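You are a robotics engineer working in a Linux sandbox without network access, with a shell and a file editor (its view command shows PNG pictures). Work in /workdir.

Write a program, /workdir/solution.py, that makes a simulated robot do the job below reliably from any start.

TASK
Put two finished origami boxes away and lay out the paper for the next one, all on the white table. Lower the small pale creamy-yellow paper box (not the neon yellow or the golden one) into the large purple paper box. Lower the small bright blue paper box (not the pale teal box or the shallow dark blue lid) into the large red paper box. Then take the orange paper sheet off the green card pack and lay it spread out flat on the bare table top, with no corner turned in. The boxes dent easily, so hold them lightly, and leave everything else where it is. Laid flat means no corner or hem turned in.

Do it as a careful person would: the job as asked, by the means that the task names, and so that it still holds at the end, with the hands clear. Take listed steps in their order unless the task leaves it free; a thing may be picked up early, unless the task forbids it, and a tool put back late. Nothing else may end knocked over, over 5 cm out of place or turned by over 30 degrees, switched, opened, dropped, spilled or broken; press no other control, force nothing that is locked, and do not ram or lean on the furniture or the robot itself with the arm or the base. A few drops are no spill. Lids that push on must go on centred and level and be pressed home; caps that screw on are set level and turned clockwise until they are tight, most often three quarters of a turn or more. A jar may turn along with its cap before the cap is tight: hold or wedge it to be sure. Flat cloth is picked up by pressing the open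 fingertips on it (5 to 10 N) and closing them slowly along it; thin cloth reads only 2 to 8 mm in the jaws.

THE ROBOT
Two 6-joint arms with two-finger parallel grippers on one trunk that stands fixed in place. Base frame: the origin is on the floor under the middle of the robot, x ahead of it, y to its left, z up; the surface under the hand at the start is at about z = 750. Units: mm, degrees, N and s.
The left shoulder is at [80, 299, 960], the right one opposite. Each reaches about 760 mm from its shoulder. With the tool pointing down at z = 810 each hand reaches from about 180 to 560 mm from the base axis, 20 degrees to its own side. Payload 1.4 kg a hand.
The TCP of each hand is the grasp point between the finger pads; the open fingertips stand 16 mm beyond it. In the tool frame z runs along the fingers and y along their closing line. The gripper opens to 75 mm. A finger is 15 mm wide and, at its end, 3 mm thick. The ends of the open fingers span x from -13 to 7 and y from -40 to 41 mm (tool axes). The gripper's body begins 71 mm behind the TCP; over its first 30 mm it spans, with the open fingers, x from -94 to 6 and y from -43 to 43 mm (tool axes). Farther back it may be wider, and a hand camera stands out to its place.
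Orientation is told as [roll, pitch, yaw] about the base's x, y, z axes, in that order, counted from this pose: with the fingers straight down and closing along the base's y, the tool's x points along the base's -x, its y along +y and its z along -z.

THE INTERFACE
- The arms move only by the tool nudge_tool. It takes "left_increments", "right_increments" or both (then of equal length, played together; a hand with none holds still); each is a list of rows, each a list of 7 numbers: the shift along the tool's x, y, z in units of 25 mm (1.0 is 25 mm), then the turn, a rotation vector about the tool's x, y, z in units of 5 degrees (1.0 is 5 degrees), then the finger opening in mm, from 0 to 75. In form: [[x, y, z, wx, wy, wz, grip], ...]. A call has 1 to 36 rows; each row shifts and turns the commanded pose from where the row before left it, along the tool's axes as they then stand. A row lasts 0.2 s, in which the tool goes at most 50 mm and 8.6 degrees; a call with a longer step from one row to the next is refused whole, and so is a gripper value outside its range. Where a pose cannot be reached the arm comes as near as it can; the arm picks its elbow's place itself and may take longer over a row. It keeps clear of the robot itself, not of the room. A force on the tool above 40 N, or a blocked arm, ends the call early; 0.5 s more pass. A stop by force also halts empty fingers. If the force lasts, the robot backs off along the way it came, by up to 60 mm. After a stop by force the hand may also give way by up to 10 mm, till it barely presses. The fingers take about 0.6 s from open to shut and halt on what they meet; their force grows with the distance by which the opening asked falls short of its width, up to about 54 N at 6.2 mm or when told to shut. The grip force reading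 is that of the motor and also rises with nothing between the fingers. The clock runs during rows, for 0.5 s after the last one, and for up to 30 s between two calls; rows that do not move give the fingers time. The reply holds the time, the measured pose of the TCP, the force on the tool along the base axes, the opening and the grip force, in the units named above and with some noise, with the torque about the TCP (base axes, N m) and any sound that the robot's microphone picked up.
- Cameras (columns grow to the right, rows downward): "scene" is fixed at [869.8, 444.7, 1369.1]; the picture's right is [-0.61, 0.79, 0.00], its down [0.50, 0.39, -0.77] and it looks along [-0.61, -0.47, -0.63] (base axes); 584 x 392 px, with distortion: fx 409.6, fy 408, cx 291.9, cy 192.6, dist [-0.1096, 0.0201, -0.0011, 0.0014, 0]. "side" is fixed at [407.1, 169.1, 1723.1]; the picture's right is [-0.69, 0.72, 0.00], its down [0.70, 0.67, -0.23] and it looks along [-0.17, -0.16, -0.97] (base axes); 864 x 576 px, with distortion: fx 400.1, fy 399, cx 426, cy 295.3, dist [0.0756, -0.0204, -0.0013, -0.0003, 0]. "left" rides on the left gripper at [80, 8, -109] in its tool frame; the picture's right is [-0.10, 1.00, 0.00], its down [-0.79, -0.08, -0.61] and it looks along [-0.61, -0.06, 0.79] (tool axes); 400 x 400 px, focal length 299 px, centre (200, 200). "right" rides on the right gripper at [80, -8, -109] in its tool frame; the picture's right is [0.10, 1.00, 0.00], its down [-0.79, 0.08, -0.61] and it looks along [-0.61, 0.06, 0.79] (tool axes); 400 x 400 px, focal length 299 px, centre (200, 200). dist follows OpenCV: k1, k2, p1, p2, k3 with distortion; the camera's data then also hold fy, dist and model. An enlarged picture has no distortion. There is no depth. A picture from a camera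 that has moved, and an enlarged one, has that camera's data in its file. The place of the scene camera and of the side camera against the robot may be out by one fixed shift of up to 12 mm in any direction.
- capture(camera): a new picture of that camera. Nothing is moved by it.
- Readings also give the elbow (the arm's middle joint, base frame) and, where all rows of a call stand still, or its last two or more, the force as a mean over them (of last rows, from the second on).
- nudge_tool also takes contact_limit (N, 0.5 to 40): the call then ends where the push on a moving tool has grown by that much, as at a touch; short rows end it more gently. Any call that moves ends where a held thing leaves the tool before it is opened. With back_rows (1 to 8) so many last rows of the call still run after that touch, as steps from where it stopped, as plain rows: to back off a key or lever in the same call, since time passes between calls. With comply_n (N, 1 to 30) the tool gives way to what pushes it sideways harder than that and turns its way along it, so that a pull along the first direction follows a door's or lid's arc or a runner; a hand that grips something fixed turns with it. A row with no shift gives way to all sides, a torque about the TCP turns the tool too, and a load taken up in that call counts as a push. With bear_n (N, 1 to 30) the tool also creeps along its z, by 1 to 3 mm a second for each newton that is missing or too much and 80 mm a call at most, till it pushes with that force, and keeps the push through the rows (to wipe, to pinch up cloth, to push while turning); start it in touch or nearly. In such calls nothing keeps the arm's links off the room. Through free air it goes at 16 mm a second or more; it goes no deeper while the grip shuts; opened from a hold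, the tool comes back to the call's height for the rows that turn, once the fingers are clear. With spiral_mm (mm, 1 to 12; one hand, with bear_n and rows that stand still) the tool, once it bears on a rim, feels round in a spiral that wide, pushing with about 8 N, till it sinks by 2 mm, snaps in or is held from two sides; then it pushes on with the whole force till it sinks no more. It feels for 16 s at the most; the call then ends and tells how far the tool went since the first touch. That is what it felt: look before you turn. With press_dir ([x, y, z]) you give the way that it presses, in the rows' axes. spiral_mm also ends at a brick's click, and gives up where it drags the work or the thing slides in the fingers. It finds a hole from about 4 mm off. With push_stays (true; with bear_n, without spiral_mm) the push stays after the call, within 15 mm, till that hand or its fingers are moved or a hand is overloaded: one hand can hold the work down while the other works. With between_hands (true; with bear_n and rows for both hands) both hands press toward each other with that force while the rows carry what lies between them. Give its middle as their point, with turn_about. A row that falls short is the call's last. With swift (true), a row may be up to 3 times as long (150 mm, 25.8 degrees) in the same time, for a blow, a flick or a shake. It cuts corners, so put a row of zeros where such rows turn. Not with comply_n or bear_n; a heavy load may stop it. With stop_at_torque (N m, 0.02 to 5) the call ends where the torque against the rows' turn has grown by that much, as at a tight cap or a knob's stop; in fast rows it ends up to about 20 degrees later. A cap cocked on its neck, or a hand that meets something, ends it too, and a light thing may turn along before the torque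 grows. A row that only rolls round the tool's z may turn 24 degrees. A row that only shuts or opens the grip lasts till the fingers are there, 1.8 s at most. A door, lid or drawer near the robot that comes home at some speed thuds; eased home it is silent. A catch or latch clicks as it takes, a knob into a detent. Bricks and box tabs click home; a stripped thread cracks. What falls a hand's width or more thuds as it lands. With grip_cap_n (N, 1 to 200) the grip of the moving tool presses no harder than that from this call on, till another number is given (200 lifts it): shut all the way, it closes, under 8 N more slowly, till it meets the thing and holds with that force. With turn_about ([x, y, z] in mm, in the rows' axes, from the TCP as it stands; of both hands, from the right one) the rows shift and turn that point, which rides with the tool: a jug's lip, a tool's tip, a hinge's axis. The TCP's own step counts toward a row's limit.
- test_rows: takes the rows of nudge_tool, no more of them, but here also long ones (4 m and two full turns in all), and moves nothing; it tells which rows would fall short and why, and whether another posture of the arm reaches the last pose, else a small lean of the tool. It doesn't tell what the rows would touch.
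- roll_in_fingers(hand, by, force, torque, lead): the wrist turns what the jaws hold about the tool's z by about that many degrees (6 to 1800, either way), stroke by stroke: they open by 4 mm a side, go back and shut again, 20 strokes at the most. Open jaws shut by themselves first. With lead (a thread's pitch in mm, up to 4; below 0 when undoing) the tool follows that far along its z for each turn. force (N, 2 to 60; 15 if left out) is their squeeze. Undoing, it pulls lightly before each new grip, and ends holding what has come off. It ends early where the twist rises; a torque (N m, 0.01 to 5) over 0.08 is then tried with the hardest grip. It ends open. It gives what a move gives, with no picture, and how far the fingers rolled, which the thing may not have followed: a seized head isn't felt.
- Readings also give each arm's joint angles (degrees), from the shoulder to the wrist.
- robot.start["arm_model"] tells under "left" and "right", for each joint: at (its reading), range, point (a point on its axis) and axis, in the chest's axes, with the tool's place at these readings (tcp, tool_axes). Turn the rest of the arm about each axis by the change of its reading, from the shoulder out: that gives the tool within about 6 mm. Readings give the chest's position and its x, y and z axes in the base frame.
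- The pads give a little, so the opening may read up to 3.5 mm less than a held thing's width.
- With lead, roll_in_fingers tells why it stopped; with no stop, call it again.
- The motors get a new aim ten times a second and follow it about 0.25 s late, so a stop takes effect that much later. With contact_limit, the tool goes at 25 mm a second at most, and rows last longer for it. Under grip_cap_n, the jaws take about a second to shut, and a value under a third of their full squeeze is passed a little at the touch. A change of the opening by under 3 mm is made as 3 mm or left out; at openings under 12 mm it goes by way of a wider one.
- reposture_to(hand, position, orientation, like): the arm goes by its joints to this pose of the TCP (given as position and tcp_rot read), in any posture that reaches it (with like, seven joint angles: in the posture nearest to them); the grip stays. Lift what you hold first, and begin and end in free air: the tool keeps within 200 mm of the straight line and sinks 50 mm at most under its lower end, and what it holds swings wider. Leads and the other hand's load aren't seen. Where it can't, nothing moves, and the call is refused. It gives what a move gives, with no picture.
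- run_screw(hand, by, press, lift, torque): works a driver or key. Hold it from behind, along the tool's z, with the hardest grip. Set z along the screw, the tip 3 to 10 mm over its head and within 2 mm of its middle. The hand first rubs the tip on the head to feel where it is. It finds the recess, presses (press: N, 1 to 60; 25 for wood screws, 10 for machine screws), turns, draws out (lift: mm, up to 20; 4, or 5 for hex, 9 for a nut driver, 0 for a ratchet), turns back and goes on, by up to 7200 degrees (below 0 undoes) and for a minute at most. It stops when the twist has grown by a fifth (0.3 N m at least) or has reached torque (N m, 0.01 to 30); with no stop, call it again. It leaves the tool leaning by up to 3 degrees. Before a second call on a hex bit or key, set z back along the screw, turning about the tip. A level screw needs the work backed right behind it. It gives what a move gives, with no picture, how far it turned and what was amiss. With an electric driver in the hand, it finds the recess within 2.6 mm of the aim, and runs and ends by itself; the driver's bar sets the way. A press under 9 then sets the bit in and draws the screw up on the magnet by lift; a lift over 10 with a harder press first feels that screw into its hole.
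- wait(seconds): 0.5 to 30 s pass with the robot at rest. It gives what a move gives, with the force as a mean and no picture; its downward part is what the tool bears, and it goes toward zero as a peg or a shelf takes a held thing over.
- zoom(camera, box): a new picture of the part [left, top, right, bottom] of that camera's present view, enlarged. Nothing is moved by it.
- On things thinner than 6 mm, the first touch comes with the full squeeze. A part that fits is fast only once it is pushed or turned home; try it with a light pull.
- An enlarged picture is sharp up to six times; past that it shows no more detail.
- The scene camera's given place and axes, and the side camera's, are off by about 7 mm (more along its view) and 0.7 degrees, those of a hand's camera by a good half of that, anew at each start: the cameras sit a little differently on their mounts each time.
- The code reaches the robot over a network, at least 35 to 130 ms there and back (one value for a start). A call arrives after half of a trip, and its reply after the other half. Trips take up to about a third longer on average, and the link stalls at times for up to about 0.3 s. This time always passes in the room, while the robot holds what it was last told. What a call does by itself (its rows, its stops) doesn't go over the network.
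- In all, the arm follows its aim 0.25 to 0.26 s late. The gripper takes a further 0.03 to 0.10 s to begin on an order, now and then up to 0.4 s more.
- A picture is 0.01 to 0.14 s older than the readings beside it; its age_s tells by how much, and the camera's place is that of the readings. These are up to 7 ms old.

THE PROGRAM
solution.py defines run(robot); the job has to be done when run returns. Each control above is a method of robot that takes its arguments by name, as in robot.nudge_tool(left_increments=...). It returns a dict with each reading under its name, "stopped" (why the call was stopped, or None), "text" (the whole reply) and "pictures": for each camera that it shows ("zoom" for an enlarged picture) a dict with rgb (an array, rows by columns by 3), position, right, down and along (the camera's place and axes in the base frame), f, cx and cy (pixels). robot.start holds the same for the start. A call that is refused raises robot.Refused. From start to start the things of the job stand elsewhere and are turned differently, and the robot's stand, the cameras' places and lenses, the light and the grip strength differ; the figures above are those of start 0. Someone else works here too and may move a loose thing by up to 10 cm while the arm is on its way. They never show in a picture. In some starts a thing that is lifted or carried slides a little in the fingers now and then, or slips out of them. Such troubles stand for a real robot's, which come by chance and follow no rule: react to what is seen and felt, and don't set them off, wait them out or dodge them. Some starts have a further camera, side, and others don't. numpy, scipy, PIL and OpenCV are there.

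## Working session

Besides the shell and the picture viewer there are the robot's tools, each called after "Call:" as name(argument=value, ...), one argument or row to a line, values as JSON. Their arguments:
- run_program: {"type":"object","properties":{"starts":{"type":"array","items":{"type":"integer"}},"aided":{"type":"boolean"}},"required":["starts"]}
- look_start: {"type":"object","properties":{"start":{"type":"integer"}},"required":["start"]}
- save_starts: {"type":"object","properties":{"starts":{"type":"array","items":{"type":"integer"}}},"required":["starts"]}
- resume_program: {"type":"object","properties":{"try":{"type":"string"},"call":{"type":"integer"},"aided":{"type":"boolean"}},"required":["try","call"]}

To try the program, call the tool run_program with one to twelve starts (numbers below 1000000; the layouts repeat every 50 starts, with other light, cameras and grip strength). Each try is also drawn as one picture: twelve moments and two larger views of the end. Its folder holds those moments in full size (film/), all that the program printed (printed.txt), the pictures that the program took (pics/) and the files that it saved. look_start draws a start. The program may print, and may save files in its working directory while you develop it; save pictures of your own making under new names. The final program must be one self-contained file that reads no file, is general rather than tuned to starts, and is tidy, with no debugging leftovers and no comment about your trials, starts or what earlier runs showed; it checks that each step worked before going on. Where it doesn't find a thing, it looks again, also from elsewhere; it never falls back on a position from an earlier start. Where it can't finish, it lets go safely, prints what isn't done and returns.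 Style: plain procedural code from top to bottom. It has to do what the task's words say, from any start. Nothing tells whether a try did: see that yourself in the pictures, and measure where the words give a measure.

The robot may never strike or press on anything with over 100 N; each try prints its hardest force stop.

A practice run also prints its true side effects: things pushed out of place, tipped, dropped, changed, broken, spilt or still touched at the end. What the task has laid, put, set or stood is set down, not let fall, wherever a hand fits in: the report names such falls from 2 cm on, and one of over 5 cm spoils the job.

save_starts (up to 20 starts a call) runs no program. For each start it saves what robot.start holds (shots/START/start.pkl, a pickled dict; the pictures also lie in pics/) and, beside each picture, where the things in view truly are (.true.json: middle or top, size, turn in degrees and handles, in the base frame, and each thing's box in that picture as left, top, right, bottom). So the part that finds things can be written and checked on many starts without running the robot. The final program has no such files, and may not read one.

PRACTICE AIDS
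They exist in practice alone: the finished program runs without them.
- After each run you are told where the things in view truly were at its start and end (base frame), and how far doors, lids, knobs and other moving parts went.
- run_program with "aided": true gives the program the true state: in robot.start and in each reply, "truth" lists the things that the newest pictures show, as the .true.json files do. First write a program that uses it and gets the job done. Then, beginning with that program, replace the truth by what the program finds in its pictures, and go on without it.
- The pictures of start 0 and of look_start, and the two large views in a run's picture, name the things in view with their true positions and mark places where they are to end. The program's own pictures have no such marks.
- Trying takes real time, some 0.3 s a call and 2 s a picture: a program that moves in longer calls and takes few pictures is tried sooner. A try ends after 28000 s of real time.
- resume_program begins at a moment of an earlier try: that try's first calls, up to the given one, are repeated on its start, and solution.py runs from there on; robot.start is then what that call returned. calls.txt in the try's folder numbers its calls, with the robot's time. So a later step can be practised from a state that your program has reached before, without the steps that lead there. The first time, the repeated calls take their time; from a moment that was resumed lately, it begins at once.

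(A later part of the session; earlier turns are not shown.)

```bash
cd /workdir && cat src/f_box.py src/z_run.py && cat dev/mk.sh dev/s.sh dev/g.sh
```

```text
# ---------------------------------------------------------------- handling the boxes

def others(name):
    return [other for other in BOXES if other != name]


def held_box(bot, hand, hold):
    tip, axes = tool(bot, hand)
    return {"name": hold["name"], "at": tip + axes @ hold["at"], "axes": axes @ hold["axes"]}


def check_hold(bot, hand, hold, picture, behind=()):
    """How the box now sits in the fingers, or None if it is not in them."""
    box, (tip, axes) = held_box(bot, hand, hold), tool(bot, hand)
    signs = evidence(picture, box["name"], behind)
    fit = refine(picture, signs, box["name"], box["at"], box["axes"], (4, 2, 4, 2, 4, 2))
    if fit["match"] < 0.92:
        for pitch, shift in itertools.product((0, -20, 20), ((0, 0, 0), (0, 0, -8), (9, 0, 0), (-9, 0, 0))):
            swing = box["axes"] @ turn("y", pitch) @ box["axes"].T
            at = tip + swing @ (box["at"] - tip) + box["axes"] @ shift
            other = refine(picture, signs, box["name"], at, swing @ box["axes"], (8, 2, 8, 3, 12, 3))
            if other["match"] > fit["match"] + 0.015:
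                fit = other
    along, across, up = np.abs(fit["axes"].T @ (tip - fit["at"]))
    _, width, height = SIZE[box["name"]]
    pinched = along < width / 2 + 6 and abs(across - width / 2) < 7 and up < height + 3
    return hold_of(fit, tip, axes) if pinched and fit["match"] > 0.8 and fit["seen"] > 0.15 else None


def pinch(bot, hand):
    """Close on a wall with a few newtons, by an opening just short of shut."""
    for _ in range(12):
        set_fingers(bot, hand, PINCH)
        if bot["reading"][hand + "_grip_force"] > 2:
            return
        set_fingers(bot, hand, LET_GO)
    set_fingers(bot, hand, 0, grip_cap_n=4)
    set_fingers(bot, hand, PINCH)


def withdraw(bot, hand):
    """Let go and draw the fingers straight up."""
    set_fingers(bot, hand, LET_GO)
    rise(bot, hand, tool(bot, hand)[0][2] + 50, step=8)
    set_fingers(bot, hand, STRADDLE)


def approach(bot, box, grasp):
    """Bring the open fingers astride the wall in steps, looking after each.

    Returns the box as last seen (None if lost) and whether the fingers got there.
    """
    hand, name = grasp["hand"], box["name"]
    tip, axes = pinch_pose(box, grasp)
    planned = pose_cost(bot, hand, tip, axes)
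    if not go_to(bot, hand, tip - axes[:, 2] * 60 + UP * 45, axes, STRADDLE):
        return None, False
    for back, lift in ((25, 25), (8, 17), (0, 0), (0, 0)):
        seen = follow(look(bot, hand), box, behind=others(name))
        if seen is None:
            return None, False
        moved, box = apart(seen["at"], box["at"]), seen
        bot["things"][name] = box
        tip, axes = pinch_pose(box, grasp)
        if back > 20:
            unfit = moved > 45 or pose_cost(bot, hand, tip, axes) > planned + 0.3
        else:
            unfit = moved > 12 or np.isinf(pose_cost(bot, hand, tip, axes, 0))
        if unfit or np.linalg.norm(spin_between(tool(bot, hand)[1], axes)) > 25:
            return box, False
        aim = tip - axes[:, 2] * back + UP * lift
        miss = facing(box["axes"], grasp["heading"]).T @ (tool(bot, hand)[0] - aim)
        if (np.abs(miss) > (6, 2.5, 3)).any() and not move(bot, hand, aim, axes, 2.5, step=10):
            return None, False
    return box, True


def lift(bot, box, grasp):
    """Pinch the wall between the fingers and lift the box; how it is held, or None."""
    hand = grasp["hand"]
    hold = hold_of(box, *tool(bot, hand))
    hold["at"][1] = -grasp["side"] * (SIZE[box["name"]][1] / 2 - 0.5)
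    pinch(bot, hand)
    del bot["things"][box["name"]]
    rise(bot, hand, tool(bot, hand)[0][2] + max(CARRY_HEIGHT - box["at"][2], 25), step=10)
    return check_hold(bot, hand, hold, look(bot, hand))


def lower(bot, hand, hold, seat):
    """Carry the held box to its seat and lower it, steering by the hand's camera.

    The seat is a large box, or a bare spot named after the held box. Returns whether
    the box got there, and how it is held (None if it has slipped out).
    """
    boxed = seat["name"] != hold["name"]
    _, tip, axes = seat_pose(bot, hand, hold, seat, quarters(seat), reserve=0)
    if tip is None:
        return False, hold
    heading, height = heading_of(axes), CARRY_HEIGHT - TABLE
    hover = tip + UP * height - axes[:, 2] * [50, 50, 0]
    going = travel(bot, hand, hover, axes, hover[2] - 6)
    stages, corrections = [50, 43, 20, 0], 0
    while stages or not going:
        picture = look(bot, hand)
        sunk = boxed and height < 40
        if sunk:
            hold = check_hold(bot, hand, hold, picture, [seat["name"]]) or hold
        else:
            hold = check_hold(bot, hand, hold, picture)
        if hold is None or not going:
            return False, hold
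        if boxed and not sunk:
            seen = follow(picture, seat, behind=others(seat["name"]))
            bot["things"][seat["name"]] = seen or seat
            if seen is None or apart(seen["at"], seat["at"]) > (45 if height > 60 else 15):
                return False, hold
            seat = seen
        _, tip, axes = seat_pose(bot, hand, hold, seat, [heading], reserve=0)
        if tip is None:
            return False, hold
        here, turned = tool(bot, hand)
        askew = apart(here, tip) > 3 or np.linalg.norm(spin_between(turned, axes)) > 4
        if stages[0] == 20 and boxed and askew and corrections < 4:
            corrections += 1
        else:
            height = stages.pop(0)
        going = move(bot, hand, tip + UP * height, axes, 2.0, step=8)
    return True, hold


def deliver(bot, hand, hold, goal, seat, pictures):
    """Stand the held box on its goal, or else on a bare spot, and let go."""
    for attempt in range(6):
        seated, hold = lower(bot, hand, hold, goal)
        if seated or hold is None:
            break
        if goal["name"] == seat["name"] and attempt < 3:
            goal = bot["things"][seat["name"]]
            if attempt == 1:
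                views = [look(bot, camera) for camera in bot["lens"]]
                goal = best_of(views, seat["name"]) or goal
        else:
            grasp = {"hand": hand, "hold": hold, "cost": 0}
            goal = plan_halfway(bot, [grasp], hold["name"], seat, pictures)[2] or goal
    if hold is None:
        print("The box has slipped out of the fingers.")
    withdraw(bot, hand)


def stands_inside(picture, name, seat):
    """How far a picture speaks for a small box standing in the large one; below 0: against.

    Its outer walls take on the large box's tint, and a tilt hardly shows from above.
    """
    seat = follow(picture, seat, behind=others(seat["name"]))
    if seat is None or seat["seen"] < 0.3:
        return 0
    rim = corners(seat["name"], seat["at"], seat["axes"])[1::2]
    mouth = polygon(picture["hue"].shape, project(picture, rim))
    signs = evidence(picture, name)
    signs[(grow(~mouth, 2) | ~coloured(picture, seat["name"])) & (signs < 0)] = 0
    fit = refine(picture, signs, name, seat["at"] + UP, seat["axes"], (6, 6, 1, 1, 1, 10))
    slant = apart(picture["position"], seat["at"]) / np.linalg.norm(picture["position"] - seat["at"])
    return (min(fit["match"], 5 * fit["seen"]) - 0.93) * slant


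def is_stowed(bot, name, seat):
    """Look closely into the large box, from more places while the pictures leave doubt."""
    verdict = 0
    for pictures in close_views(bot, seat["at"] + UP * 20, 110):
        verdict += sum(stands_inside(picture, name, seat) for picture in pictures)
        if not -0.2 < verdict < 0.02:
            break
    return verdict > 0


def stow(bot, name, large):
    """Put a small box into a large one; True once it is seen standing in it."""
    for _ in range(12):
        pictures = overview(bot)
        seat, box = find(bot, large, pictures), bot["things"].get(name)
        if seat is None:
            print(f"The {large} box is nowhere to be seen.")
            return False
        if (merit(box) < 0.6 or gap_to(seat, box["at"]) < 25) and is_stowed(bot, name, seat):
            return True
        box = find(bot, name, pictures)
        if box is None:
            print(f"The {name} box is nowhere to be seen.")
            return False
        bot["things"].update({name: box, large: seat})
        for _ in range(4):
            grasp, goal = plan_move(bot, box, seat, pictures)
            if grasp is None:
                print(f"No arm can bring the {name} box to the {large} one.")
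                return False
            box, astride = approach(bot, box, grasp)
            if astride or box is None:
                break
        if astride:
            hold = lift(bot, box, grasp)
            if hold:
                deliver(bot, grasp["hand"], hold, goal, seat, pictures)
            else:
                print(f"The {name} box did not come up with the fingers.")
                withdraw(bot, grasp["hand"])
    return False


# ---------------------------------------------------------------- the job

def wake(robot):
    """Everything that the program keeps track of."""
    start = robot.start
    return {"robot": robot, "reading": start, "reading_at_start": start, "things": {},
            "arm": {hand: read_arm(start, hand) for hand in HANDS},
            "grip": {hand: float(min(start[hand + "_grip_width"], OPEN)) for hand in HANDS},
            "mount": {hand: np.zeros(3) for hand in HANDS},
            "lens": {camera: develop(picture) for camera, picture in start["pictures"].items()
                     if camera not in HANDS}}


def run(robot):
    bot = wake(robot)
    calibrate_hands(bot)
    for name, large in (("pale yellow", "purple"), ("blue", "red")):
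        if not stow(bot, name, large):
            print(f"Not done: the {name} box is not in the {large} box.")
    if not lay_sheet(bot):
        print("Not done: the orange sheet does not lie flat on the bare table.")
    for hand in HANDS:
        park(bot, hand)
#!/bin/sh
# usage: mk.sh [final | extra.py]
cd /workdir
if [ "$1" = final ]; then cat src/[a-z]_*.py > solution.py; else cat src/[a-z]_*.py dev/dbg.py $1 > solution.py; fi
python3 -m py_compile solution.py && rm -rf __pycache__
#!/bin/sh
# usage: s.sh prefix  -> short summary of each run
for d in /workdir/runs/$1*; do echo "## $(basename $d)"; cat $d/printed.txt | cut -c1-150 | head -8; grep -E "===|PLAN|STROKE|MAP|LOWER|STOWED|LIFT|APPROACH|HEARD" $d/dbg.txt | sed -e 's/array//g' -e 's/  */ /g' -e 's/\[\([0-9]*\)|\([0-9]*\)\.[0-9]\]/\1|\2/' | cut -c1-110 | head -${2:-40} | tr '\n' ';'; echo; done
#!/bin/sh
# usage: g.sh run from to [pattern] : dbg lines between call numbers
awk -v a=$2 -v b=$3 '{split(substr($1,2),p,"|"); if (p[1]+0>=a && p[1]+0<=b) print}' /workdir/runs/$1/dbg.txt | grep -E "${4:-.}" | sed -e 's/array//g' -e 's/  */ /g' -e 's/\[\([0-9]*\)|\([0-9]*\)\.[0-9]\]/\1|/' -e 's/\[ /[/g' -e 's/ \]/]/g' -e 's/pale yellow/py/' | cut -c1-${5:-200}
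```

```bash
cd /workdir && cat src/g_sheet.py
```

```text
# ---------------------------------------------------------------- the sheet

def find_pack(picture, near, known):
    """The card pack close to a point, or None; its label is as white as the table.

    A pose that is known already is kept, unless the picture speaks against it.
    """
    signs = evidence(picture, "pack", ["sheet"])
    votes = np.maximum(signs, -0.3)
    best = (-np.inf, None, None)
    for heading in range(0, 180, 4):
        points = lattice(np.array([near[0], near[1], TABLE + 7]), heading, 4, 60)
        scores = cv2.blur(sample(votes, project(picture, points)), (37, 53))[27:-27, 27:-27]
        cell = np.unravel_index(scores.argmax(), scores.shape)
        if scores[cell] > best[0]:
            best = (scores[cell], points[27:, 27:][cell] - UP * 7, turn("z", heading))
    pack = refine(picture, signs, "pack", *best[1:], (8, 8, 0.1, 0.1, 0.1, 3))
    kept = rate(picture, signs, "pack", known["at"], known["axes"])["match"] if known else 0
    return pack if pack["match"] > max(0.4, 1.4 * kept) and pack["seen"] > 0.06 else known


def drape(pack, points):
    """The height of the sheet at points on or beside the pack."""
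    return TABLE + SIZE["pack"][2] * np.clip(1 - gap_to(pack, points) / 70, 0, 1)


def sight_sheet(picture, near, pack):
    """The sheet and the pack as one picture shows them, or Nones."""
    sheet = locate(picture, "sheet", TABLE + 7, near, 220)
    pack = find_pack(picture, (pack or sheet)["at"], pack) if merit(sheet) > 0.7 else None
    if pack is None:
        return None, None
    heights = drape(pack, corners("sheet", sheet["at"], sheet["axes"]))
    at = ground(picture, project(picture, sheet["at"]), heights.mean())
    slant = (0.5 if picture["fixed"] else 3) + np.ptp(heights) / 4
    signs = evidence(picture, "sheet")
    return refine(picture, signs, "sheet", at, sheet["axes"], (9, 9, 0.1, slant, slant, 5)), pack


def register(picture, seen, sheet):
    """The picture with its camera shifted, so that it shows the sheet where another does."""
    swing = sheet["axes"] @ facing(seen["axes"], heading_of(sheet["axes"])).T
    return dict(picture, axes=swing @ picture["axes"],
                position=sheet["at"] + swing @ (picture["position"] - seen["at"]))


def surroundings(pictures, sheet, pack):
    """Maps on a grid round the sheet, in its own axes, for planning its way.

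    room: the gap to anything but bare table that it would have with its middle there;
    toll: the cost of passing there; footing: that of pressing there, near the pack's edge.
    """
    points = lattice(sheet["at"] * [1, 1, 0] + UP * TABLE, heading_of(sheet["axes"]), CELL, 100)
    bare, taken = table_map(pictures, points)
    to_sheet, to_pack = gap_to(sheet, points), gap_to(pack, points)
    covered = to_sheet < 5
    for picture in pictures:
        fringe = grow(coloured(picture, "sheet"), 4).astype(np.float32)
        covered |= (to_sheet < 16) & (sample(fringe, project(picture, points)) > 0.5)
    taken &= ~covered
    free = ~without_crumbs(~bare & ~covered) & (to_pack > 0)
    half = SIZE["sheet"][0] / 2
    room = ndimage.distance_transform_cdt(np.pad(free, 1))[1:-1, 1:-1] * CELL - half
    beside = ~free & (to_pack > 25)
    burden = 300.0 * (beside & taken) + 12 * beside + (to_pack < 0)
    toll = 1 + ndimage.uniform_filter(burden, int(2 * half / CELL) + 4)
    footing = np.where(to_pack < 0, 2 * ramp(to_pack, -35, -20), 4 * ramp(to_pack, 100, 45))
    inner = np.s_[28:-28:2, 28:-28:2]
    return {"room": room[inner], "toll": toll[inner], "footing": footing[inner],
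            "raised": to_pack[inner] < 0, "clear": room[100, 100] > 12}


def neighbours(costs):
    """The least of the costs beside each cell, and of those across its corners."""
    padded = np.pad(costs, ((0, 0), (1, 1), (1, 1)), constant_values=np.inf)
    along = np.minimum(padded[:, :-2], padded[:, 2:])
    across = np.minimum(padded[:, 1:-1, :-2], padded[:, 1:-1, 2:])
    return np.minimum(along[..., 1:-1], across), np.minimum(along[..., :-2], along[..., 2:])


def plan_stroke(bot, maps, sheet):
    """The first stroke on the cheapest way to a roomy spot: hand, axes, points; or None.

    A stroke keeps one heading and one place on the sheet, and never crosses the pack's
    edge. The cost to go is found for each of them by spreading it from the good spots.
    """
    middle = len(maps["room"]) // 2
    points = lattice(sheet["at"], heading_of(sheet["axes"]), STRIDE, middle)
    presses, efforts = [], []
    for hand, (heading, lean) in itertools.product(HANDS, PRESS_POSES):
        axes = pointing(heading, lean)
        reach = np.maximum(*(strain(bot["arm"][hand], points.reshape(-1, 3) + UP * lift, axes)
                             for lift in (0, 45)))
        reach = reach.reshape(points.shape[:2]) + maps["footing"]
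        if lean:
            reach = np.where(maps["raised"], reach + 0.5, np.inf)
        for cell in PRESS_CELLS if np.isfinite(reach).any() else ():
            presses.append((hand, axes, cell))
            efforts.append(maps["toll"] + (np.abs(cell).max() / 6) ** 4
                           + ndimage.shift(reach, np.negative(cell), order=0, cval=np.inf))
    if not presses:
        return None
    efforts = np.array(efforts, np.float32)
    resting = (90 * ramp(maps["room"], 45, 13)).astype(np.float32)
    to_go = np.full_like(efforts, np.inf)
    for _ in range(90):
        loose = np.minimum(resting, to_go.min(0) + 25)
        straight, diagonal = neighbours(to_go)
        cheaper = efforts + np.minimum(np.minimum(straight, diagonal + 0.41 * efforts), loose)
        if np.array_equal(cheaper, to_go):
            break
        to_go = cheaper
    straight, diagonal = neighbours(to_go[:, middle - 1:middle + 2, middle - 1:middle + 2])
    opening = efforts[:, middle, middle] + np.minimum(straight, diagonal)[:, 1, 1]
    if np.isinf(opening.min()):
        return None
    costs, (hand, axes, cell) = to_go[opening.argmin()], presses[opening.argmin()]
    route = [(middle, middle)]
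    while True:
        row, column = route[-1]
        onward = min(((row + i, column + j) for i, j in itertools.product((0, -1, 1), repeat=2)
                      if (i or j) and 0 <= min(row + i, column + j) <= max(row + i, column + j) <= 2 * middle),
                     key=lambda place: costs[place])
        if len(route) > 1 and loose[row, column] <= costs[onward]:
            break
        route.append(onward)
    return hand, axes, [points[row + cell[0], column + cell[1]] for row, column in route]


def study(bot, sheet, pack):
    """Map the table round the sheet, from more places until it is laid or a stroke is found.

    Returns the sheet, the pack, the maps (None if those were not seen) and the stroke.
    """
    registered, maps, stroke, spread = [], None, None, False
    for pictures in close_views(bot, sheet["at"], 380):
        for picture in pictures:
            seen, seen_pack = sight_sheet(picture, sheet["at"], pack)
            if seen and not registered:
                sheet, pack = seen, seen_pack
            if seen:
                registered.append(register(picture, seen, sheet))
                spread |= min(seen["match"], seen["seen"]) > 0.9
        if registered:
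            maps = surroundings(registered, sheet, pack)
            maps["laid"] = maps["clear"] and spread
            stroke = None if maps["clear"] else plan_stroke(bot, maps, sheet)
            if stroke or maps["laid"]:
                break
    return sheet, pack, maps, stroke


def aim_stroke(bot, maps, sheet, stroke):
    """Hover over the stroke's start and plan it anew from where the hand sees the sheet.

    The wrist has play, so the sheet's heading is kept and tells how far the hand is turned.
    """
    mapped, heading = sheet["at"], heading_of(sheet["axes"])
    for _ in range(4):
        hand, axes, points = stroke
        for back, height in ((60, 70), (30, 70), (0, 70), (0, 45), (0, 130)):
            hover = points[0] + UP * height + turn("z", heading_of(axes)) @ [-back, 0, 0]
            seen = (strain(bot["arm"][hand], hover, axes)[0] < (3 if back else np.inf)
                    and go_to(bot, hand, hover, axes, OPEN) and follow(look(bot, hand), sheet))
            if seen:
                break
        else:
            return None
        twist, tip = wrap(heading - heading_of(facing(seen["axes"], heading))), tool(bot, hand)[0]
        sheet = dict(sheet, at=tip + turn("z", twist) @ (seen["at"] - tip))
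        if abs(twist) > 14 or apart(sheet["at"], mapped) > 70:
            return None
        stroke = plan_stroke(bot, maps, sheet)
        if stroke is None or (stroke[0] == hand and np.allclose(stroke[1], axes)):
            break
    return stroke


def touch_down(bot, hand, point, axes, push):
    """Let the fingertips sink on a point until they bear on it."""
    if not (go_to(bot, hand, point + UP * 45, axes, SLIDE_OPENING)
            and move(bot, hand, point + UP * 17, axes, 3, step=10)):
        return False
    for _ in range(5):
        height = tool(bot, hand)[0][2]
        if not play(bot, hand, [[0.0] * 6 + [float(SLIDE_OPENING)]] * 10, **push):
            return False
        if tool(bot, hand)[0][2] > height - 1.5:
            return True
    return False


def drag(bot, hand, axes, points):
    """Press the fingertips on the first point, draw them along the others, and lift."""
    push = {"bear_n": SLIDE_PUSH, "press_dir": (-axes[2]).tolist()}
    if touch_down(bot, hand, points[0], axes, push):
        for point in points[:0:-5][::-1] + 2 * points[-1:]:
            tip, turned = tool(bot, hand)
            goal = np.array([*point[:2], tip[2]])
            if apart(tip, goal) > 3 and not glide(bot, hand, goal, turned, 12, **push):
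                break
    rise(bot, hand, TABLE + 60, step=8)


def lay_sheet(bot):
    """Slide the sheet off the pack; True once it is seen flat with bare table all round."""
    pack = None
    for _ in range(10):
        sheet = find(bot, "sheet", overview(bot))
        if sheet is None:
            print("The orange sheet is nowhere to be seen.")
            return False
        sheet, pack, maps, stroke = study(bot, sheet, pack)
        if maps and maps["clear"]:
            return maps["laid"]
        if stroke is None:
            print("No way was found to slide the sheet to a bare spot.")
            return False
        stroke = aim_stroke(bot, maps, sheet, stroke)
        if stroke:
            drag(bot, *stroke)
    return False
```

```bash
cd /workdir && cat src/c_vis.py src/d_find.py
```

```text
# ---------------------------------------------------------------- pictures

def develop(picture):
    """Add colours measured against the white of the table to a picture."""
    rgb = cv2.GaussianBlur(picture["rgb"].astype(np.float32), (0, 0), 0.7)
    top = rgb.max(2)
    grey = (top - rgb.min(2) < 0.22 * top) & (top < 250)
    white = np.full(3, 200, np.float32)
    if grey.any():
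        white = np.median(rgb[grey & (top >= np.percentile(top[grey], 70))], 0)
    even = rgb / white * (white.mean() / max(white.mean(), 110))
    hue, saturation, value = cv2.split(cv2.cvtColor(even, cv2.COLOR_RGB2HSV))
    saturation[rgb.min(2) > 248] = 0
    return dict(picture, fixed=True, even=even, hue=hue, saturation=saturation, value=value,
                axes=np.array([picture["right"], picture["down"], picture["along"]]).T,
                focus=np.array([picture["f"], picture.get("fy", picture["f"])]),
                centre=np.array([picture["cx"], picture["cy"]]) - 0.5)


def limb_points(bot, hand):
    """Points strung along an arm and its hand."""
    arm, (tip, axes) = bot["arm"][hand], tool(bot, hand)
    wrist = tip + axes @ arm["wrist"]
    joints = [arm["foot"] - UP * 80, arm["foot"], np.array(bot["reading"][hand + "_elbow"]),
              wrist - axes[:, 2] * arm["last"], tip + axes @ [-35, 0, -50]]
    return np.vstack([np.linspace(a, b, 7) for a, b in zip(joints, joints[1:])]
                     + [tip + axes @ [45, 0, -125]])


def look(bot, camera, part=None):
    """A new picture, or an enlarged part of one, with what is known about its camera."""
    if part is None:
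        picture = develop(bot["robot"].capture(camera=camera)["pictures"][camera])
    else:
        picture = develop(bot["robot"].zoom(camera=camera, box=part)["pictures"]["zoom"])
    picture.update(camera=camera, fixed=camera not in HANDS)
    picture["limbs"] = np.vstack([limb_points(bot, hand) for hand in HANDS if hand != camera])
    if camera in HANDS:
        picture["position"] = picture["position"] - tool(bot, camera)[1] @ bot["mount"][camera]
    return picture


def look_at(bot, camera, point, radius):
    """An enlarged picture of the table round a point from a fixed camera, or None."""
    whole = bot["lens"][camera]
    rim = [point + radius * turn("z", angle)[:, 0] for angle in range(0, 360, 30)]
    pixels, size = project(whole, np.array(rim)), whole["hue"].shape[::-1]
    low, high = np.clip(pixels.min(0), 0, size), np.clip(pixels.max(0), 0, size)
    if (high - low).min() > 40:
        return look(bot, camera, [int(value) for value in (*low, *high)])
    return None


def project(picture, points):
    """The pixels at which points in the base frame appear."""
    local = (points - picture["position"]) @ picture["axes"]
    x, y = (local[..., k] / np.maximum(local[..., 2], 1) for k in (0, 1))
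    if "dist" in picture:
        k1, k2, p1, p2 = picture["dist"][:4]
        r2 = np.minimum(x * x + y * y, 2.5)
        radial = 1 + k1 * r2 + k2 * r2 * r2
        x, y = (x * radial + 2 * p1 * x * y + p2 * (r2 + 2 * x * x),
                y * radial + 2 * p2 * x * y + p1 * (r2 + 2 * y * y))
    return np.stack([x, y], -1) * picture["focus"] + picture["centre"]


def ground(picture, pixel, height):
    """The point at a given height that a pixel shows."""
    flat = (pixel - picture["centre"]) / picture["focus"]
    if "dist" in picture:
        flat = cv2.undistortPoints(flat.reshape(1, 1, 2), np.eye(3), np.array(picture["dist"]))
    ray = picture["axes"] @ [*flat.ravel(), 1]
    return picture["position"] + ray * (height - picture["position"][2]) / min(ray[2], -0.01)


def sample(image, pixels):
    return cv2.remap(image, np.clip(pixels, -9, 9999).astype(np.float32), None, cv2.INTER_LINEAR)


def polygon(shape, pixels):
    """A mask of the convex hull of some pixels."""
    mask = np.zeros(shape, np.uint8)
    hull = cv2.convexHull(np.round(np.clip(pixels, -9999, 9999) * 4).astype(np.int32))
    return cv2.fillConvexPoly(mask, hull, 1, shift=2) > 0


def area(pixels):
    return max(cv2.contourArea(cv2.convexHull(pixels.astype(np.float32))), 1)


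def despeckle(mask):
    return cv2.morphologyEx(mask.astype(np.uint8), cv2.MORPH_OPEN, np.ones((3, 3))) > 0


def grow(mask, pixels):
    return cv2.dilate(mask.astype(np.uint8), np.ones((2 * pixels + 1,) * 2)) > 0


def without_crumbs(mask):
    parts = ndimage.label(mask, np.ones((3, 3)))[0]
    return mask & (np.bincount(parts.ravel()) > 4)[parts]


def dull(picture, value, chroma):
    """Where a picture is dark and grey, as the robot's own parts are."""
    return (picture["value"] < value) & (picture["saturation"] * picture["value"] < chroma)


def coloured(picture, name):
    hue, tolerance, least, most = COLOUR[name]
    off, saturation = wrap(picture["hue"] - hue), picture["saturation"]
    if name == "pale yellow":
        most = most - 0.03 * np.maximum(off, 0)  # neon yellow is greener and stronger
    return ((np.abs(off) < tolerance) & (saturation > least) & (saturation <= most)
            & (saturation * picture["value"] > 0.07))


def evidence(picture, name, behind=()):
    """Per pixel: 1 for the thing's colour, 0 where it may be hidden, else -1."""
    hidden = dull(picture, 0.42, 0.07)
    for other in behind:
        hidden |= coloured(picture, other)
    own = coloured(picture, name)
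    signs = np.where(own, 1, ndimage.binary_fill_holes(own) - 1)
    return np.where(grow(despeckle(hidden), 2), 0, signs).astype(np.float32)


def mount_error(picture, tip, axes):
    """The camera's shift on its mount, by the open fingertips; None if they are unclear."""
    tips = tip + np.array([[10, -39, -2], [10, 39, -2]]) @ axes.T
    dark = despeckle(dull(picture, 0.55, 0.14))
    parts = ndimage.label(dark)[0]
    fingers = np.isin(parts, parts[-1][dark[-1]])
    seen = []
    for u, v in project(picture, tips).round().astype(int):
        rows, columns = np.nonzero(fingers[v - 35:v + 35, u - 35:u + 35])
        if len(rows) == 0:
            return None
        seen.append([u - 35 + columns[rows < rows.min() + 4].mean(), v - 35.5 + rows.min()])
    shift = np.zeros(3)
    for _ in range(4):
        misses = [(project(picture, tips + axes @ (shift + nudge)) - seen).ravel()
                  for nudge in np.vstack([np.zeros(3), np.eye(3)])]
        shift -= np.linalg.lstsq((misses[1:] - misses[0]).T, misses[0], rcond=None)[0]
    return shift if np.linalg.norm(misses[0]) < 2.5 and np.abs(shift).max() < 15 else None


# ---------------------------------------------------------------- outlines

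def trace(picture, signs, name, at, axes, reach):
    """Points on the model's outline, their normals, and the edge seen near each."""
    body = CORNERS * SIZE[name]
    pixels = project(picture, at + body @ axes.T)
    hull = cv2.convexHull(pixels.astype(np.float32), returnPoints=False).ravel()
    points, normals = [], []
    for a, b in zip(hull, np.roll(hull, -1)):
        run = pixels[b] - pixels[a]
        count = int(min(np.linalg.norm(body[b] - body[a]) / 3, np.linalg.norm(run) / 2))
        for share in np.linspace(0.06, 0.94, count):
            points.append(body[a] + share * (body[b] - body[a]))
            normals.append(np.array([run[1], -run[0]]) / np.linalg.norm(run))
    if not points:
        return np.zeros((0, 3)), np.zeros((0, 2)), np.zeros((0, 2))
    points, normals = np.array(points), np.array(normals)
    edges = project(picture, at + points @ axes.T)
    offsets = np.arange(-reach - 3, reach + 4)
    profiles = sample(signs, edges[:, None] + offsets[:, None] * normals[:, None])
    drop = ndimage.correlate1d(profiles, [1, 1, 1, 0, -1, -1, -1], axis=1)[:, 3:-3]
    best = np.argmax(drop - 0.3 * np.abs(offsets[3:-3]) / reach, axis=1)
    edges = edges + (best - reach)[:, None] * normals
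    # The edge lies where the colour is halfway between the inside and the outside.
    offsets = np.arange(-3, 3.1, 0.5)
    colours = sample(picture["even"], edges[:, None] + offsets[:, None] * normals[:, None])
    colours = colours - colours[:, -2:].mean(1, keepdims=True)
    inside = colours[:, :2].mean(1, keepdims=True)
    shares = np.clip((colours * inside).sum(2) / ((inside ** 2).sum(2) + 1e-6), 0, 1)
    edges = edges + (shares.sum(1) / 2 - 3.25)[:, None] * normals
    clear = drop.max(1) > 4
    return points[clear], normals[clear], edges[clear]


def refine(picture, signs, name, at, axes, spread):
    """Fit a thing's outline. spread: how far its pose may be off, along and about its axes."""
    scale = picture["f"] / np.linalg.norm(at - picture["position"])
    stiffness = np.diag(1 / np.square(spread, dtype=float))
    change = np.zeros(6)

    def pose(change):
        return at + axes @ change[:3], axes @ spin(change[3:])

    def misses(change):
        place, turned = pose(change)
        pixels = project(picture, place + points @ turned.T)
        return ((pixels - edges) * normals).sum(1) / max(scale, 0.5)

    for reach in (12, 8, 5, 3, 3):
        points, normals, edges = trace(picture, signs, name, *pose(change), int(reach * scale) + 2)
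        for _ in range(3):
            miss = misses(change)
            slopes = np.array([misses(change + 0.1 * e) - miss for e in np.eye(6)]) / 0.1
            weighted = slopes * 0.45 / (1 + (4 * miss / reach) ** 2)
            change = change - np.linalg.solve(weighted @ slopes.T + stiffness,
                                              weighted @ miss + stiffness @ change)
    return rate(picture, signs, name, *pose(change))


def rate(picture, signs, name, at, axes):
    """A thing at a pose, with how well its outline matches and how much of it is seen."""
    pixels = project(picture, corners(name, at, axes))
    inside = polygon(signs.shape, pixels)
    around = grow(inside, max(3, int(0.1 * np.sqrt(area(pixels))))) & ~inside
    found = despeckle(signs > 0)
    hits = (found & inside).sum()
    claims = (inside & (signs != 0)).sum() + 2 * (found & around).sum()
    return {"name": name, "at": at, "axes": axes,
            "match": hits / max(claims, 1), "seen": hits / area(pixels)}


def look_alike(picture, signs, box):
    """True for a flat sheet of a box's colour, which has no shading, and for the golden box."""
    inside = polygon(signs.shape, project(picture, corners(box["name"], box["at"], box["axes"])))
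    core = despeckle(signs > 0) & ~grow(~inside, 1)
    if not core.any():
        return True
    dim, bright = np.percentile(picture["value"][core], (10, 90))
    strong = np.percentile(picture["saturation"][core], 30) > 0.66
    return bright < 1.09 * dim or (box["name"] == "pale yellow" and strong)


def align(picture, signs, name, at, choices):
    """Slide a thing's silhouette over the picture for each of some axes; keep the best."""
    pixels = project(picture, corners(name, at, choices[0]))
    middle, zoom = pixels.mean(0), 40 / np.ptp(pixels, axis=0).max()
    patch = cv2.warpAffine(signs, np.c_[zoom * np.eye(2), 50 - zoom * middle], (101, 101))
    results = []
    for axes in choices:
        shape = polygon((61, 61), (project(picture, corners(name, at, axes)) - middle) * zoom + 30)
        scores = cv2.matchTemplate(patch, shape.astype(np.float32), cv2.TM_CCORR)
        _, score, _, corner = cv2.minMaxLoc(scores)
        results.append((score, axes, (np.array(corner) - 20) / zoom))
    _, axes, shift = max(results, key=lambda result: result[0])
    centre = corners(name, at, axes).mean(0)
    return at + ground(picture, project(picture, centre) + shift, centre[2]) - centre, axes


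def merit(thing):
    return thing["match"] * np.sqrt(thing["seen"]) if thing and thing["match"] > 0.72 else 0


def locate(picture, name, height, near=(0, 0), radius=950, behind=(), leeway=8):
    """The best fit of a thing that stands at about a given height, or None."""
    signs = evidence(picture, name, behind)
    _, _, stats, middles = cv2.connectedComponentsWithStats(despeckle(signs > 0).astype(np.uint8))
    half = UP * SIZE[name][2] / 2
    headings = [turn("z", angle) for angle in range(0, 90, 10)]
    slant = 0.7 if picture["fixed"] else 3
    fits = [None]
    for size, middle in zip(stats[1:, 4], middles[1:]):
        at = ground(picture, middle, height + half[2]) - half
        share = size / area(project(picture, corners(name, at, np.eye(3))))
        if apart(at, near) < radius and 0.15 < share < 2.2:
            for _ in range(2):
                at, axes = align(picture, signs, name, at, headings)
            fit = refine(picture, signs, name, at, axes, (40, 40, leeway, slant, slant, 30))
            if name not in BOXES or not look_alike(picture, signs, fit):
                fits.append(fit)
    return max(fits, key=merit)


def follow(picture, thing, behind=()):
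    """Find a thing again at or near its last pose, or None."""
    name, signs = thing["name"], evidence(picture, thing["name"], behind)
    fit = refine(picture, signs, name, thing["at"], thing["axes"], (10, 10, 6, 2, 2, 10))
    if fit["match"] < 0.88 or fit["seen"] < 0.5:
        other = locate(picture, name, thing["at"][2], thing["at"], 160, behind, leeway=15)
        if merit(other) > 1.03 * merit(fit):
            fit = other
    return fit if merit(fit) > 0.45 else None


# ---------------------------------------------------------------- finding things

def calibrate_hands(bot):
    """Measure each hand camera against its fingertips, from a second place if need be."""
    for hand in HANDS:
        picture = develop(bot["reading_at_start"]["pictures"][hand])
        for outward in (0, 60, 120):
            if outward or bot["grip"][hand] < OPEN - 1:
                park(bot, hand, outward)
                set_fingers(bot, hand, OPEN)
                picture = look(bot, hand)
            shift = mount_error(picture, *tool(bot, hand))
            if shift is not None:
                bot["mount"][hand] = shift
                break


def best_of(pictures, name):
    """The best sighting of a thing; the fixed cameras place it better from afar."""
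    height = TABLE + (13 if name in ("pale yellow", "sheet") else 0)
    behind = [other for other in BOXES if other != name and name in BOXES]
    best, worth = None, 0
    for picture in pictures:
        thing = locate(picture, name, height, behind=behind)
        if merit(thing) * (1 if picture["fixed"] else 0.85) > worth:
            best, worth = thing, merit(thing) * (1 if picture["fixed"] else 0.85)
    return best


def overview(bot):
    """Pictures from the fixed cameras with the hands parked; notes where the boxes are."""
    for hand in HANDS:
        park(bot, hand)
    pictures = [look(bot, camera) for camera in bot["lens"]]
    sightings = [best_of(pictures, name) for name in BOXES]
    bot["things"] = {thing["name"]: thing for thing in sightings if thing}
    return pictures


def find(bot, name, pictures):
    """A thing as the pictures show it, else as a search with the hands does; or None."""
    thing = best_of(pictures, name)
    for (x, y, heading), hand in itertools.product(LOOKOUTS, HANDS):
        if merit(thing) > 0.48:
            break
        side = 1 if hand == "left" else -1
        go_to(bot, hand, np.array([x, side * y, TABLE + 210]), pointing(side * heading, 12), OPEN)
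        views = [look(bot, camera) for camera in (hand, *bot["lens"])]
        thing = max(thing, best_of(views, name), key=merit)
    return thing


def close_views(bot, point, radius):
    """Yield lists of pictures round a point: the fixed cameras', then some from a hand."""
    pictures = [look_at(bot, camera, point, radius) for camera in bot["lens"]]
    yield [picture for picture in pictures if picture]
    poses = []
    for hand, heading, lean in itertools.product(HANDS, range(-150, 180, 30), (-12, 0, 12, 24)):
        axes = pointing(heading, lean)
        tip = point + axes @ CAMERA * min(radius, 220) / -CAMERA[2]
        poses.append((strain(bot["arm"][hand], tip, axes)[0] + lean / 40, heading, hand, tip, axes))
    for _ in range(2):
        cost, heading, hand, tip, axes = min(poses, key=lambda pose: pose[0])
        poses = [pose for pose in poses if abs(wrap(pose[1] - heading)) > 45]
        if np.isfinite(cost) and go_to(bot, hand, tip, axes, OPEN):
            yield [look(bot, hand)]


def in_sight(picture, points):
    """Which points a picture shows, leaving out those behind the robot or seen too flat."""
    eye = picture["position"]
    rays = points - eye
    rays /= np.linalg.norm(rays, axis=-1, keepdims=True)
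    clear = sample(np.ones(picture["hue"].shape, np.float32), project(picture, points)) > 0.99
    clear &= (rays @ picture["axes"][:, 2] > 0.5) & (rays[..., 2] < (-0.3 if picture["fixed"] else -0.6))
    for height in np.linspace(*BEAM[:, 2], 4):
        hit = (eye + rays * (height - eye[2]) / np.minimum(rays[..., 2:], -0.01))[..., :2]
        clear &= ~((hit > BEAM[0, :2] - 15) & (hit < BEAM[1, :2] + 15)).all(-1)
    limbs = picture["limbs"] - eye
    distance = np.linalg.norm(limbs, axis=1)
    return clear & (rays @ limbs.T < np.sqrt(np.maximum(distance ** 2 - 75 ** 2, 0))).all(-1)


def table_map(pictures, points):
    """Two masks over a grid: where bare table was seen, and where anything else was.

    The first picture that shows a place decides. Grey edges beside a coloured thing
    are its shadow; elsewhere they belong to something white.
    """
    bare, taken = np.zeros((2, *points.shape[:2]), bool)
    for picture in pictures:
        brightness = np.log(np.maximum(cv2.GaussianBlur(picture["value"], (0, 0), 0.8), 0.05))
        masks = (cv2.morphologyEx(brightness, cv2.MORPH_GRADIENT, np.ones((3, 3))) > 0.07,
                 cv2.GaussianBlur(picture["saturation"], (0, 0), 1.0) > 0.085,
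                 grow(dull(picture, 0.35, 0.07) if picture["fixed"] else dull(picture, 0.5, 0.16), 3))
        pixels = project(picture, points)
        rough, tinted, dark = (sample(mask.astype(np.float32), pixels) > 0.5 for mask in masks)
        tinted = without_crumbs(tinted)
        other = tinted | without_crumbs(rough & ~grow(tinted, 4))
        known = in_sight(picture, points) & ~(dark | bare | taken)
        bare |= known & ~other
        taken |= known & other
    return bare, taken
```

```bash
cd /workdir && cat src/e_plan.py && cat dev/dbg.py && sh dev/mk.sh && echo built
```

```text
# ---------------------------------------------------------------- planning for the boxes

def top_of(thing):
    return corners(thing["name"], thing["at"], thing["axes"])[:, 2].max()


def pose_cost(bot, hand, tip, axes, reserve=6):
    """The arm's strain at a pose, plus the nearness of its camera to what is under it."""
    camera = tip + axes @ CAMERA
    floor = max([TABLE + 13] + [top_of(thing) for thing in bot["things"].values()
                                if gap_to(thing, camera) < CAMERA_RADIUS + 20])
    return float(strain(bot["arm"][hand], tip, axes, reserve)[0]
                 + ramp(camera[2] - CAMERA_RADIUS - floor, 20, 2 + reserve))


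def pinch_pose(box, grasp):
    """The pose in which the fingers straddle one wall of a box."""
    frame = facing(box["axes"], grasp["heading"])
    _, width, height = SIZE[box["name"]]
    ahead = PINCH_DEPTH * np.tan(np.radians(grasp["lean"])) / 2
    tip = box["at"] + frame @ [ahead, grasp["side"] * (width / 2 - 0.5), height - PINCH_DEPTH]
    across, along = frame[:, 1], pointing(heading_of(frame), grasp["lean"])[:, 2]
    along = along - across * (across @ along)
    along /= np.linalg.norm(along)
    return tip, np.array([np.cross(across, along), across, along]).T


def hold_of(box, tip, axes):
    """The pose of a box in tool axes, from the fingertips."""
    return {"name": box["name"], "at": axes.T @ (box["at"] - tip),
            "axes": axes.T @ facing(box["axes"], heading_of(axes))}


def seat_pose(bot, hand, hold, seat, headings, reserve=6):
    """The cheapest pose that stands the held box on a seat: cost, fingertips, axes.

    The box sits a little off centre to leave room for the outer finger, and may be
    pitched by a few degrees where the arm cannot reach otherwise.
    """
    best = (np.inf, None, None)
    for heading, pitch in itertools.product(headings, (0, -4, 4, -8, 8)):
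        penalty = (pitch / 4) ** 2
        if penalty < best[0]:
            frame = facing(seat["axes"], heading) @ turn("y", pitch)
            axes = frame @ hold["axes"].T
            raised = 3.5 + 27 * np.sin(np.radians(abs(pitch)))
            at = seat["at"] + frame[:, 1] * 1.5 * np.sign(hold["at"][1]) + UP * raised
            tip = at - axes @ hold["at"]
            cost = penalty + max(pose_cost(bot, hand, tip + UP * lift, axes, reserve)
                                 for lift in (0, 55))
            if cost < best[0]:
                best = (cost, tip, axes)
    return best


def quarters(thing):
    return [heading_of(thing["axes"]) + 90 * k for k in range(4)]


def grasps(bot, box):
    """Every way of pinching the box that an arm can reach, the cheapest first."""
    found = []
    for hand, heading, side, lean in itertools.product(HANDS, quarters(box), (-1, 1), LEANS):
        grasp = {"hand": hand, "heading": heading, "side": side, "lean": lean}
        tip, axes = pinch_pose(box, grasp)
        outer = tip + side * axes[:, 1] * (STRADDLE / 2 + 3)
        crowded = sum(gap_to(thing, outer) < 10 and top_of(thing) > tip[2] - 4
                      for thing in bot["things"].values() if thing["name"] != box["name"])
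        cost = (pose_cost(bot, hand, tip, axes) + 3 * crowded + (lean / 50) ** 2
                + pose_cost(bot, hand, tip + UP * 50, axes) / 2)
        if np.isfinite(cost):
            found.append(dict(grasp, cost=cost, hold=hold_of(box, tip, axes)))
    return sorted(found, key=lambda grasp: grasp["cost"])


def best_grasp(bot, choices, seat):
    """The cheapest of the grasps with which the box can also be seated: cost, grasp."""
    best = (np.inf, None)
    for grasp in choices:
        if grasp["cost"] < best[0]:
            cost = grasp["cost"] + seat_pose(bot, grasp["hand"], grasp["hold"], seat, quarters(seat))[0]
            if cost < best[0]:
                best = (cost, grasp)
    return best


def plan_halfway(bot, choices, name, seat, pictures):
    """One of the grasps and a bare spot to stand the box on: cost, grasp, spot.

    The cost is over 20 if no second grasp could seat the box from there.
    """
    points = lattice(np.array([420.0, 0.0, TABLE]), 0, CELL, 150)
    room = ndimage.distance_transform_edt(table_map(pictures, points)[0]) * CELL
    places = [(place, free) for place, free
              in zip(points[::10, ::10].reshape(-1, 3), room[::10, ::10].ravel())
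              if free > 55 and 240 < place[0] < 580 and abs(place[1]) < 600]
    places.sort(key=lambda entry: apart(entry[0], seat["at"]) / 5 - min(entry[1], 85))
    best = (np.inf, None, None)
    for (place, free), angle in itertools.product(places[:14], (0, 30, 60)):
        spot = {"name": name, "at": place, "axes": turn("z", angle)}
        cost, grasp = best_grasp(bot, choices, spot)
        cost += (max(85 - free, 0) / 30) ** 2
        if cost < best[0]:
            cost += min(best_grasp(bot, grasps(bot, spot), seat)[0], 20)
            if cost < best[0]:
                best = (cost, grasp, spot)
    return best


def plan_move(bot, box, seat, pictures):
    """A grasp and where to go with it: the seat or a spot halfway; Nones if neither."""
    choices = grasps(bot, box)
    grasp = best_grasp(bot, choices, seat)[1]
    if grasp:
        return grasp, seat
    cost, grasp, spot = plan_halfway(bot, choices, box["name"], seat, pictures)
    return (grasp, spot) if cost < 20 else (None, None)




# ================= development only =================
import pickle, time
np.set_printoptions(precision=1, suppress=True, linewidth=220)
DBG = {"truth": {}, "log": [], "verbose": False}
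TRUE_NAMES = {'pale yellow':'pale yellow paper box','blue':'blue paper box','purple':'purple large paper box','red':'red large paper box','sheet':'orange paper sheet','pack':'sealed card pack'}
class Spy:
    def __init__(s, r): s.r = r; s.start = r.start; s.Refused = r.Refused; s.n = 0
    def __getattr__(s, k):
        f = getattr(s.r, k)
        def g(**kw):
            o = f(**kw); s.n += 1; DBG['n'] = s.n
            for t in o.get('truth', []): DBG['truth'][t['name']] = t
            DBG['fresh'] = [t['name'] for t in o.get('truth', [])]
            if o.get('heard'): dlog('HEARD', o['heard'])
            for key in o:
                if 'out of reach' in key: dlog('REACH', key, o[key])
            DBG['t'] = o.get('time_s', DBG.get('t'))
            return o
        return g
DLINES = []
def dlog(*a): DLINES.append('[%s|%s] ' % (DBG.get('n'), DBG.get('t')) + ' '.join(str(x) for x in a))
def dtrue(n):
    t = DBG['truth'].get(TRUE_NAMES[n])
    if not t: return ''
    if n == 'sheet': return 'TRUE %s top %s open %s yaw %.0f' % (t['centre'], t['top_z'], t['lies_open'], (bearing(np.subtract(t['own_corners'][1], t['own_corners'][0])) + 45) % 90 - 45)
    return 'TRUE %s yaw %d tilt %s z %s' % (t['centre'][:2], (t['yaw'] + 45) % 90 - 45, t['tilt'], t['foot_top_z'])
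def dthing(t):
    if t is None: return 'None'
    return '%s %s yaw %.0f up %s m %.2f s %.2f %s' % (t['name'], t['at'], (heading_of(t['axes']) + 45) % 90 - 45, np.degrees(t['axes'][:2, 2]), t.get('match', 0), t.get('seen', 0), dtrue(t['name']))
def dwrap(name, after):
    if name not in globals(): return
    f = globals()[name]
    def g(*a, **k):
        o = f(*a, **k); after(o, *a, **k); return o
    globals()[name] = g
def d_look(o, bot, cam, part=None):
    DBG['log'].append(dict(cam=cam, n=DBG['n'], pic={k: v for k, v in o.items() if k not in ('even', 'hue', 'saturation', 'value')}, fits=[], truth=dict(DBG['truth']), tool={h: tool(bot, h) for h in HANDS}, reading={k: v for k, v in bot['reading'].items() if k not in ('pictures', 'truth', 'arm_model')}))
    o['entry'] = DBG['log'][-1]
def d_fit(pic, t):
    if t is not None and 'entry' in pic: pic['entry']['fits'].append({k: np.copy(v) if isinstance(v, np.ndarray) else v for k, v in t.items()})
dwrap('look', d_look)
dwrap('locate', lambda o, pic, *a, **k: d_fit(pic, o if merit(o) else None))
dwrap('follow', lambda o, pic, *a, **k: (dlog('  follow #%d' % (len(DBG['log']) - 1), dthing(o)), d_fit(pic, o)))
def d_hold(o, bot, hand, hold, pic, *a, **k):
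    if o is None: return dlog('  hold None', dtrue(hold['name']))
    b = held_box(bot, hand, o); d_fit(pic, b); r = rate(pic, evidence(pic, b['name'], *a), b['name'], b['at'], b['axes'])
    dlog('  hold #%d' % (len(DBG['log']) - 1), 'tip in box', b['axes'].T @ (tool(bot, hand)[0] - b['at']), 'pitch %.0f' % np.degrees(np.arcsin(o['axes'][2, 0])), 'F', bot['reading'][hand + '_grip_force'], dthing(r))
dwrap('check_hold', d_hold)
dwrap('find', lambda o, *a: dlog('find', dthing(o)))
dwrap('move', lambda o, bot, hand, tip, axes, *a, **k: dlog('    move', hand[0], tip, 'err', tool(bot, hand)[0] - tip, spin_between(axes, tool(bot, hand)[1]), '' if o else 'STOPPED ' + str(bot['reading']['stopped'])))
dwrap('set_fingers', lambda o, bot, hand, g, **k: dlog('    fingers', g, bot['reading'][hand + '_grip_width'], bot['reading'][hand + '_grip_force']))
dwrap('plan_move', lambda o, bot, box, *a: dlog('PLAN', box['name'], o[0] and '%s h %.0f side %d lean %d cost %.2f' % (o[0]['hand'], wrap(o[0]['heading']), o[0]['side'], o[0]['lean'], o[0]['cost']), o[1] and (o[1]['name'], o[1]['at'])))
dwrap('approach', lambda o, *a: dlog('APPROACH', o[0] is not None, o[1]))
dwrap('lift', lambda o, *a: dlog('LIFT', 'ok' if o else 'FAILED'))
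dwrap('plan_stroke', lambda o, bot, maps, sheet: dlog('STROKE', o and (o[0], round(heading_of(o[1])), round(tilt_of(-o[1])), o[2][0], o[2][-1], len(o[2]))))
dwrap('sight_sheet', lambda o, pic, *a: (dlog('sight #%d' % (len(DBG['log']) - 1), pic['camera'], dthing(o[0]), '|', dthing(o[1])), d_fit(pic, o[0]), d_fit(pic, o[1])))
dwrap('surroundings', lambda o, pics, sheet, pack: (dlog('MAP clear', o['clear'], 'room', o['room'][36, 36], 'best', o['room'].max()), DBG['log'][-1].update(map=(table_map(pics, lattice(sheet['at'] * [1, 1, 0] + UP * TABLE, 0, 3, 140)), sheet, pack))))
dwrap('glide', lambda o, bot, hand, tip, axes, *a, **k: k.get('bear_n') and dlog('    drag', tip, 'at', tool(bot, hand)[0], bot['reading'][hand + '_tcp_rot'], bot['reading'][hand + '_force']))
dwrap('is_stowed', lambda o, bot, n, seat: dlog('STOWED', o))
dwrap('stow', lambda o, bot, n, l: dlog('=== STOW', n, o))
dwrap('lay_sheet', lambda o, bot: dlog('=== SHEET', o))
dwrap('lower', lambda o, *a: dlog('LOWER', o[0], 'held' if o[1] else 'SLIPPED'))
dwrap('stands_inside', lambda o, pic, n, seat: dlog('INSIDE %.3f' % o, dtrue(n), dtrue(seat['name'])))
dwrap('calibrate_hands', lambda o, bot: dlog('mount', bot['mount']))
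_run = run
def run(robot):
    for t in robot.start.get('truth', []): DBG['truth'][t['name']] = t
    DBG['n'] = 0
    try: globals().get('dev_run', _run)(Spy(robot))
    finally:
        pickle.dump(DBG['log'], open('log.pkl', 'wb')); open('dbg.txt', 'w').write('\n'.join(DLINES) + '\n')
built
```

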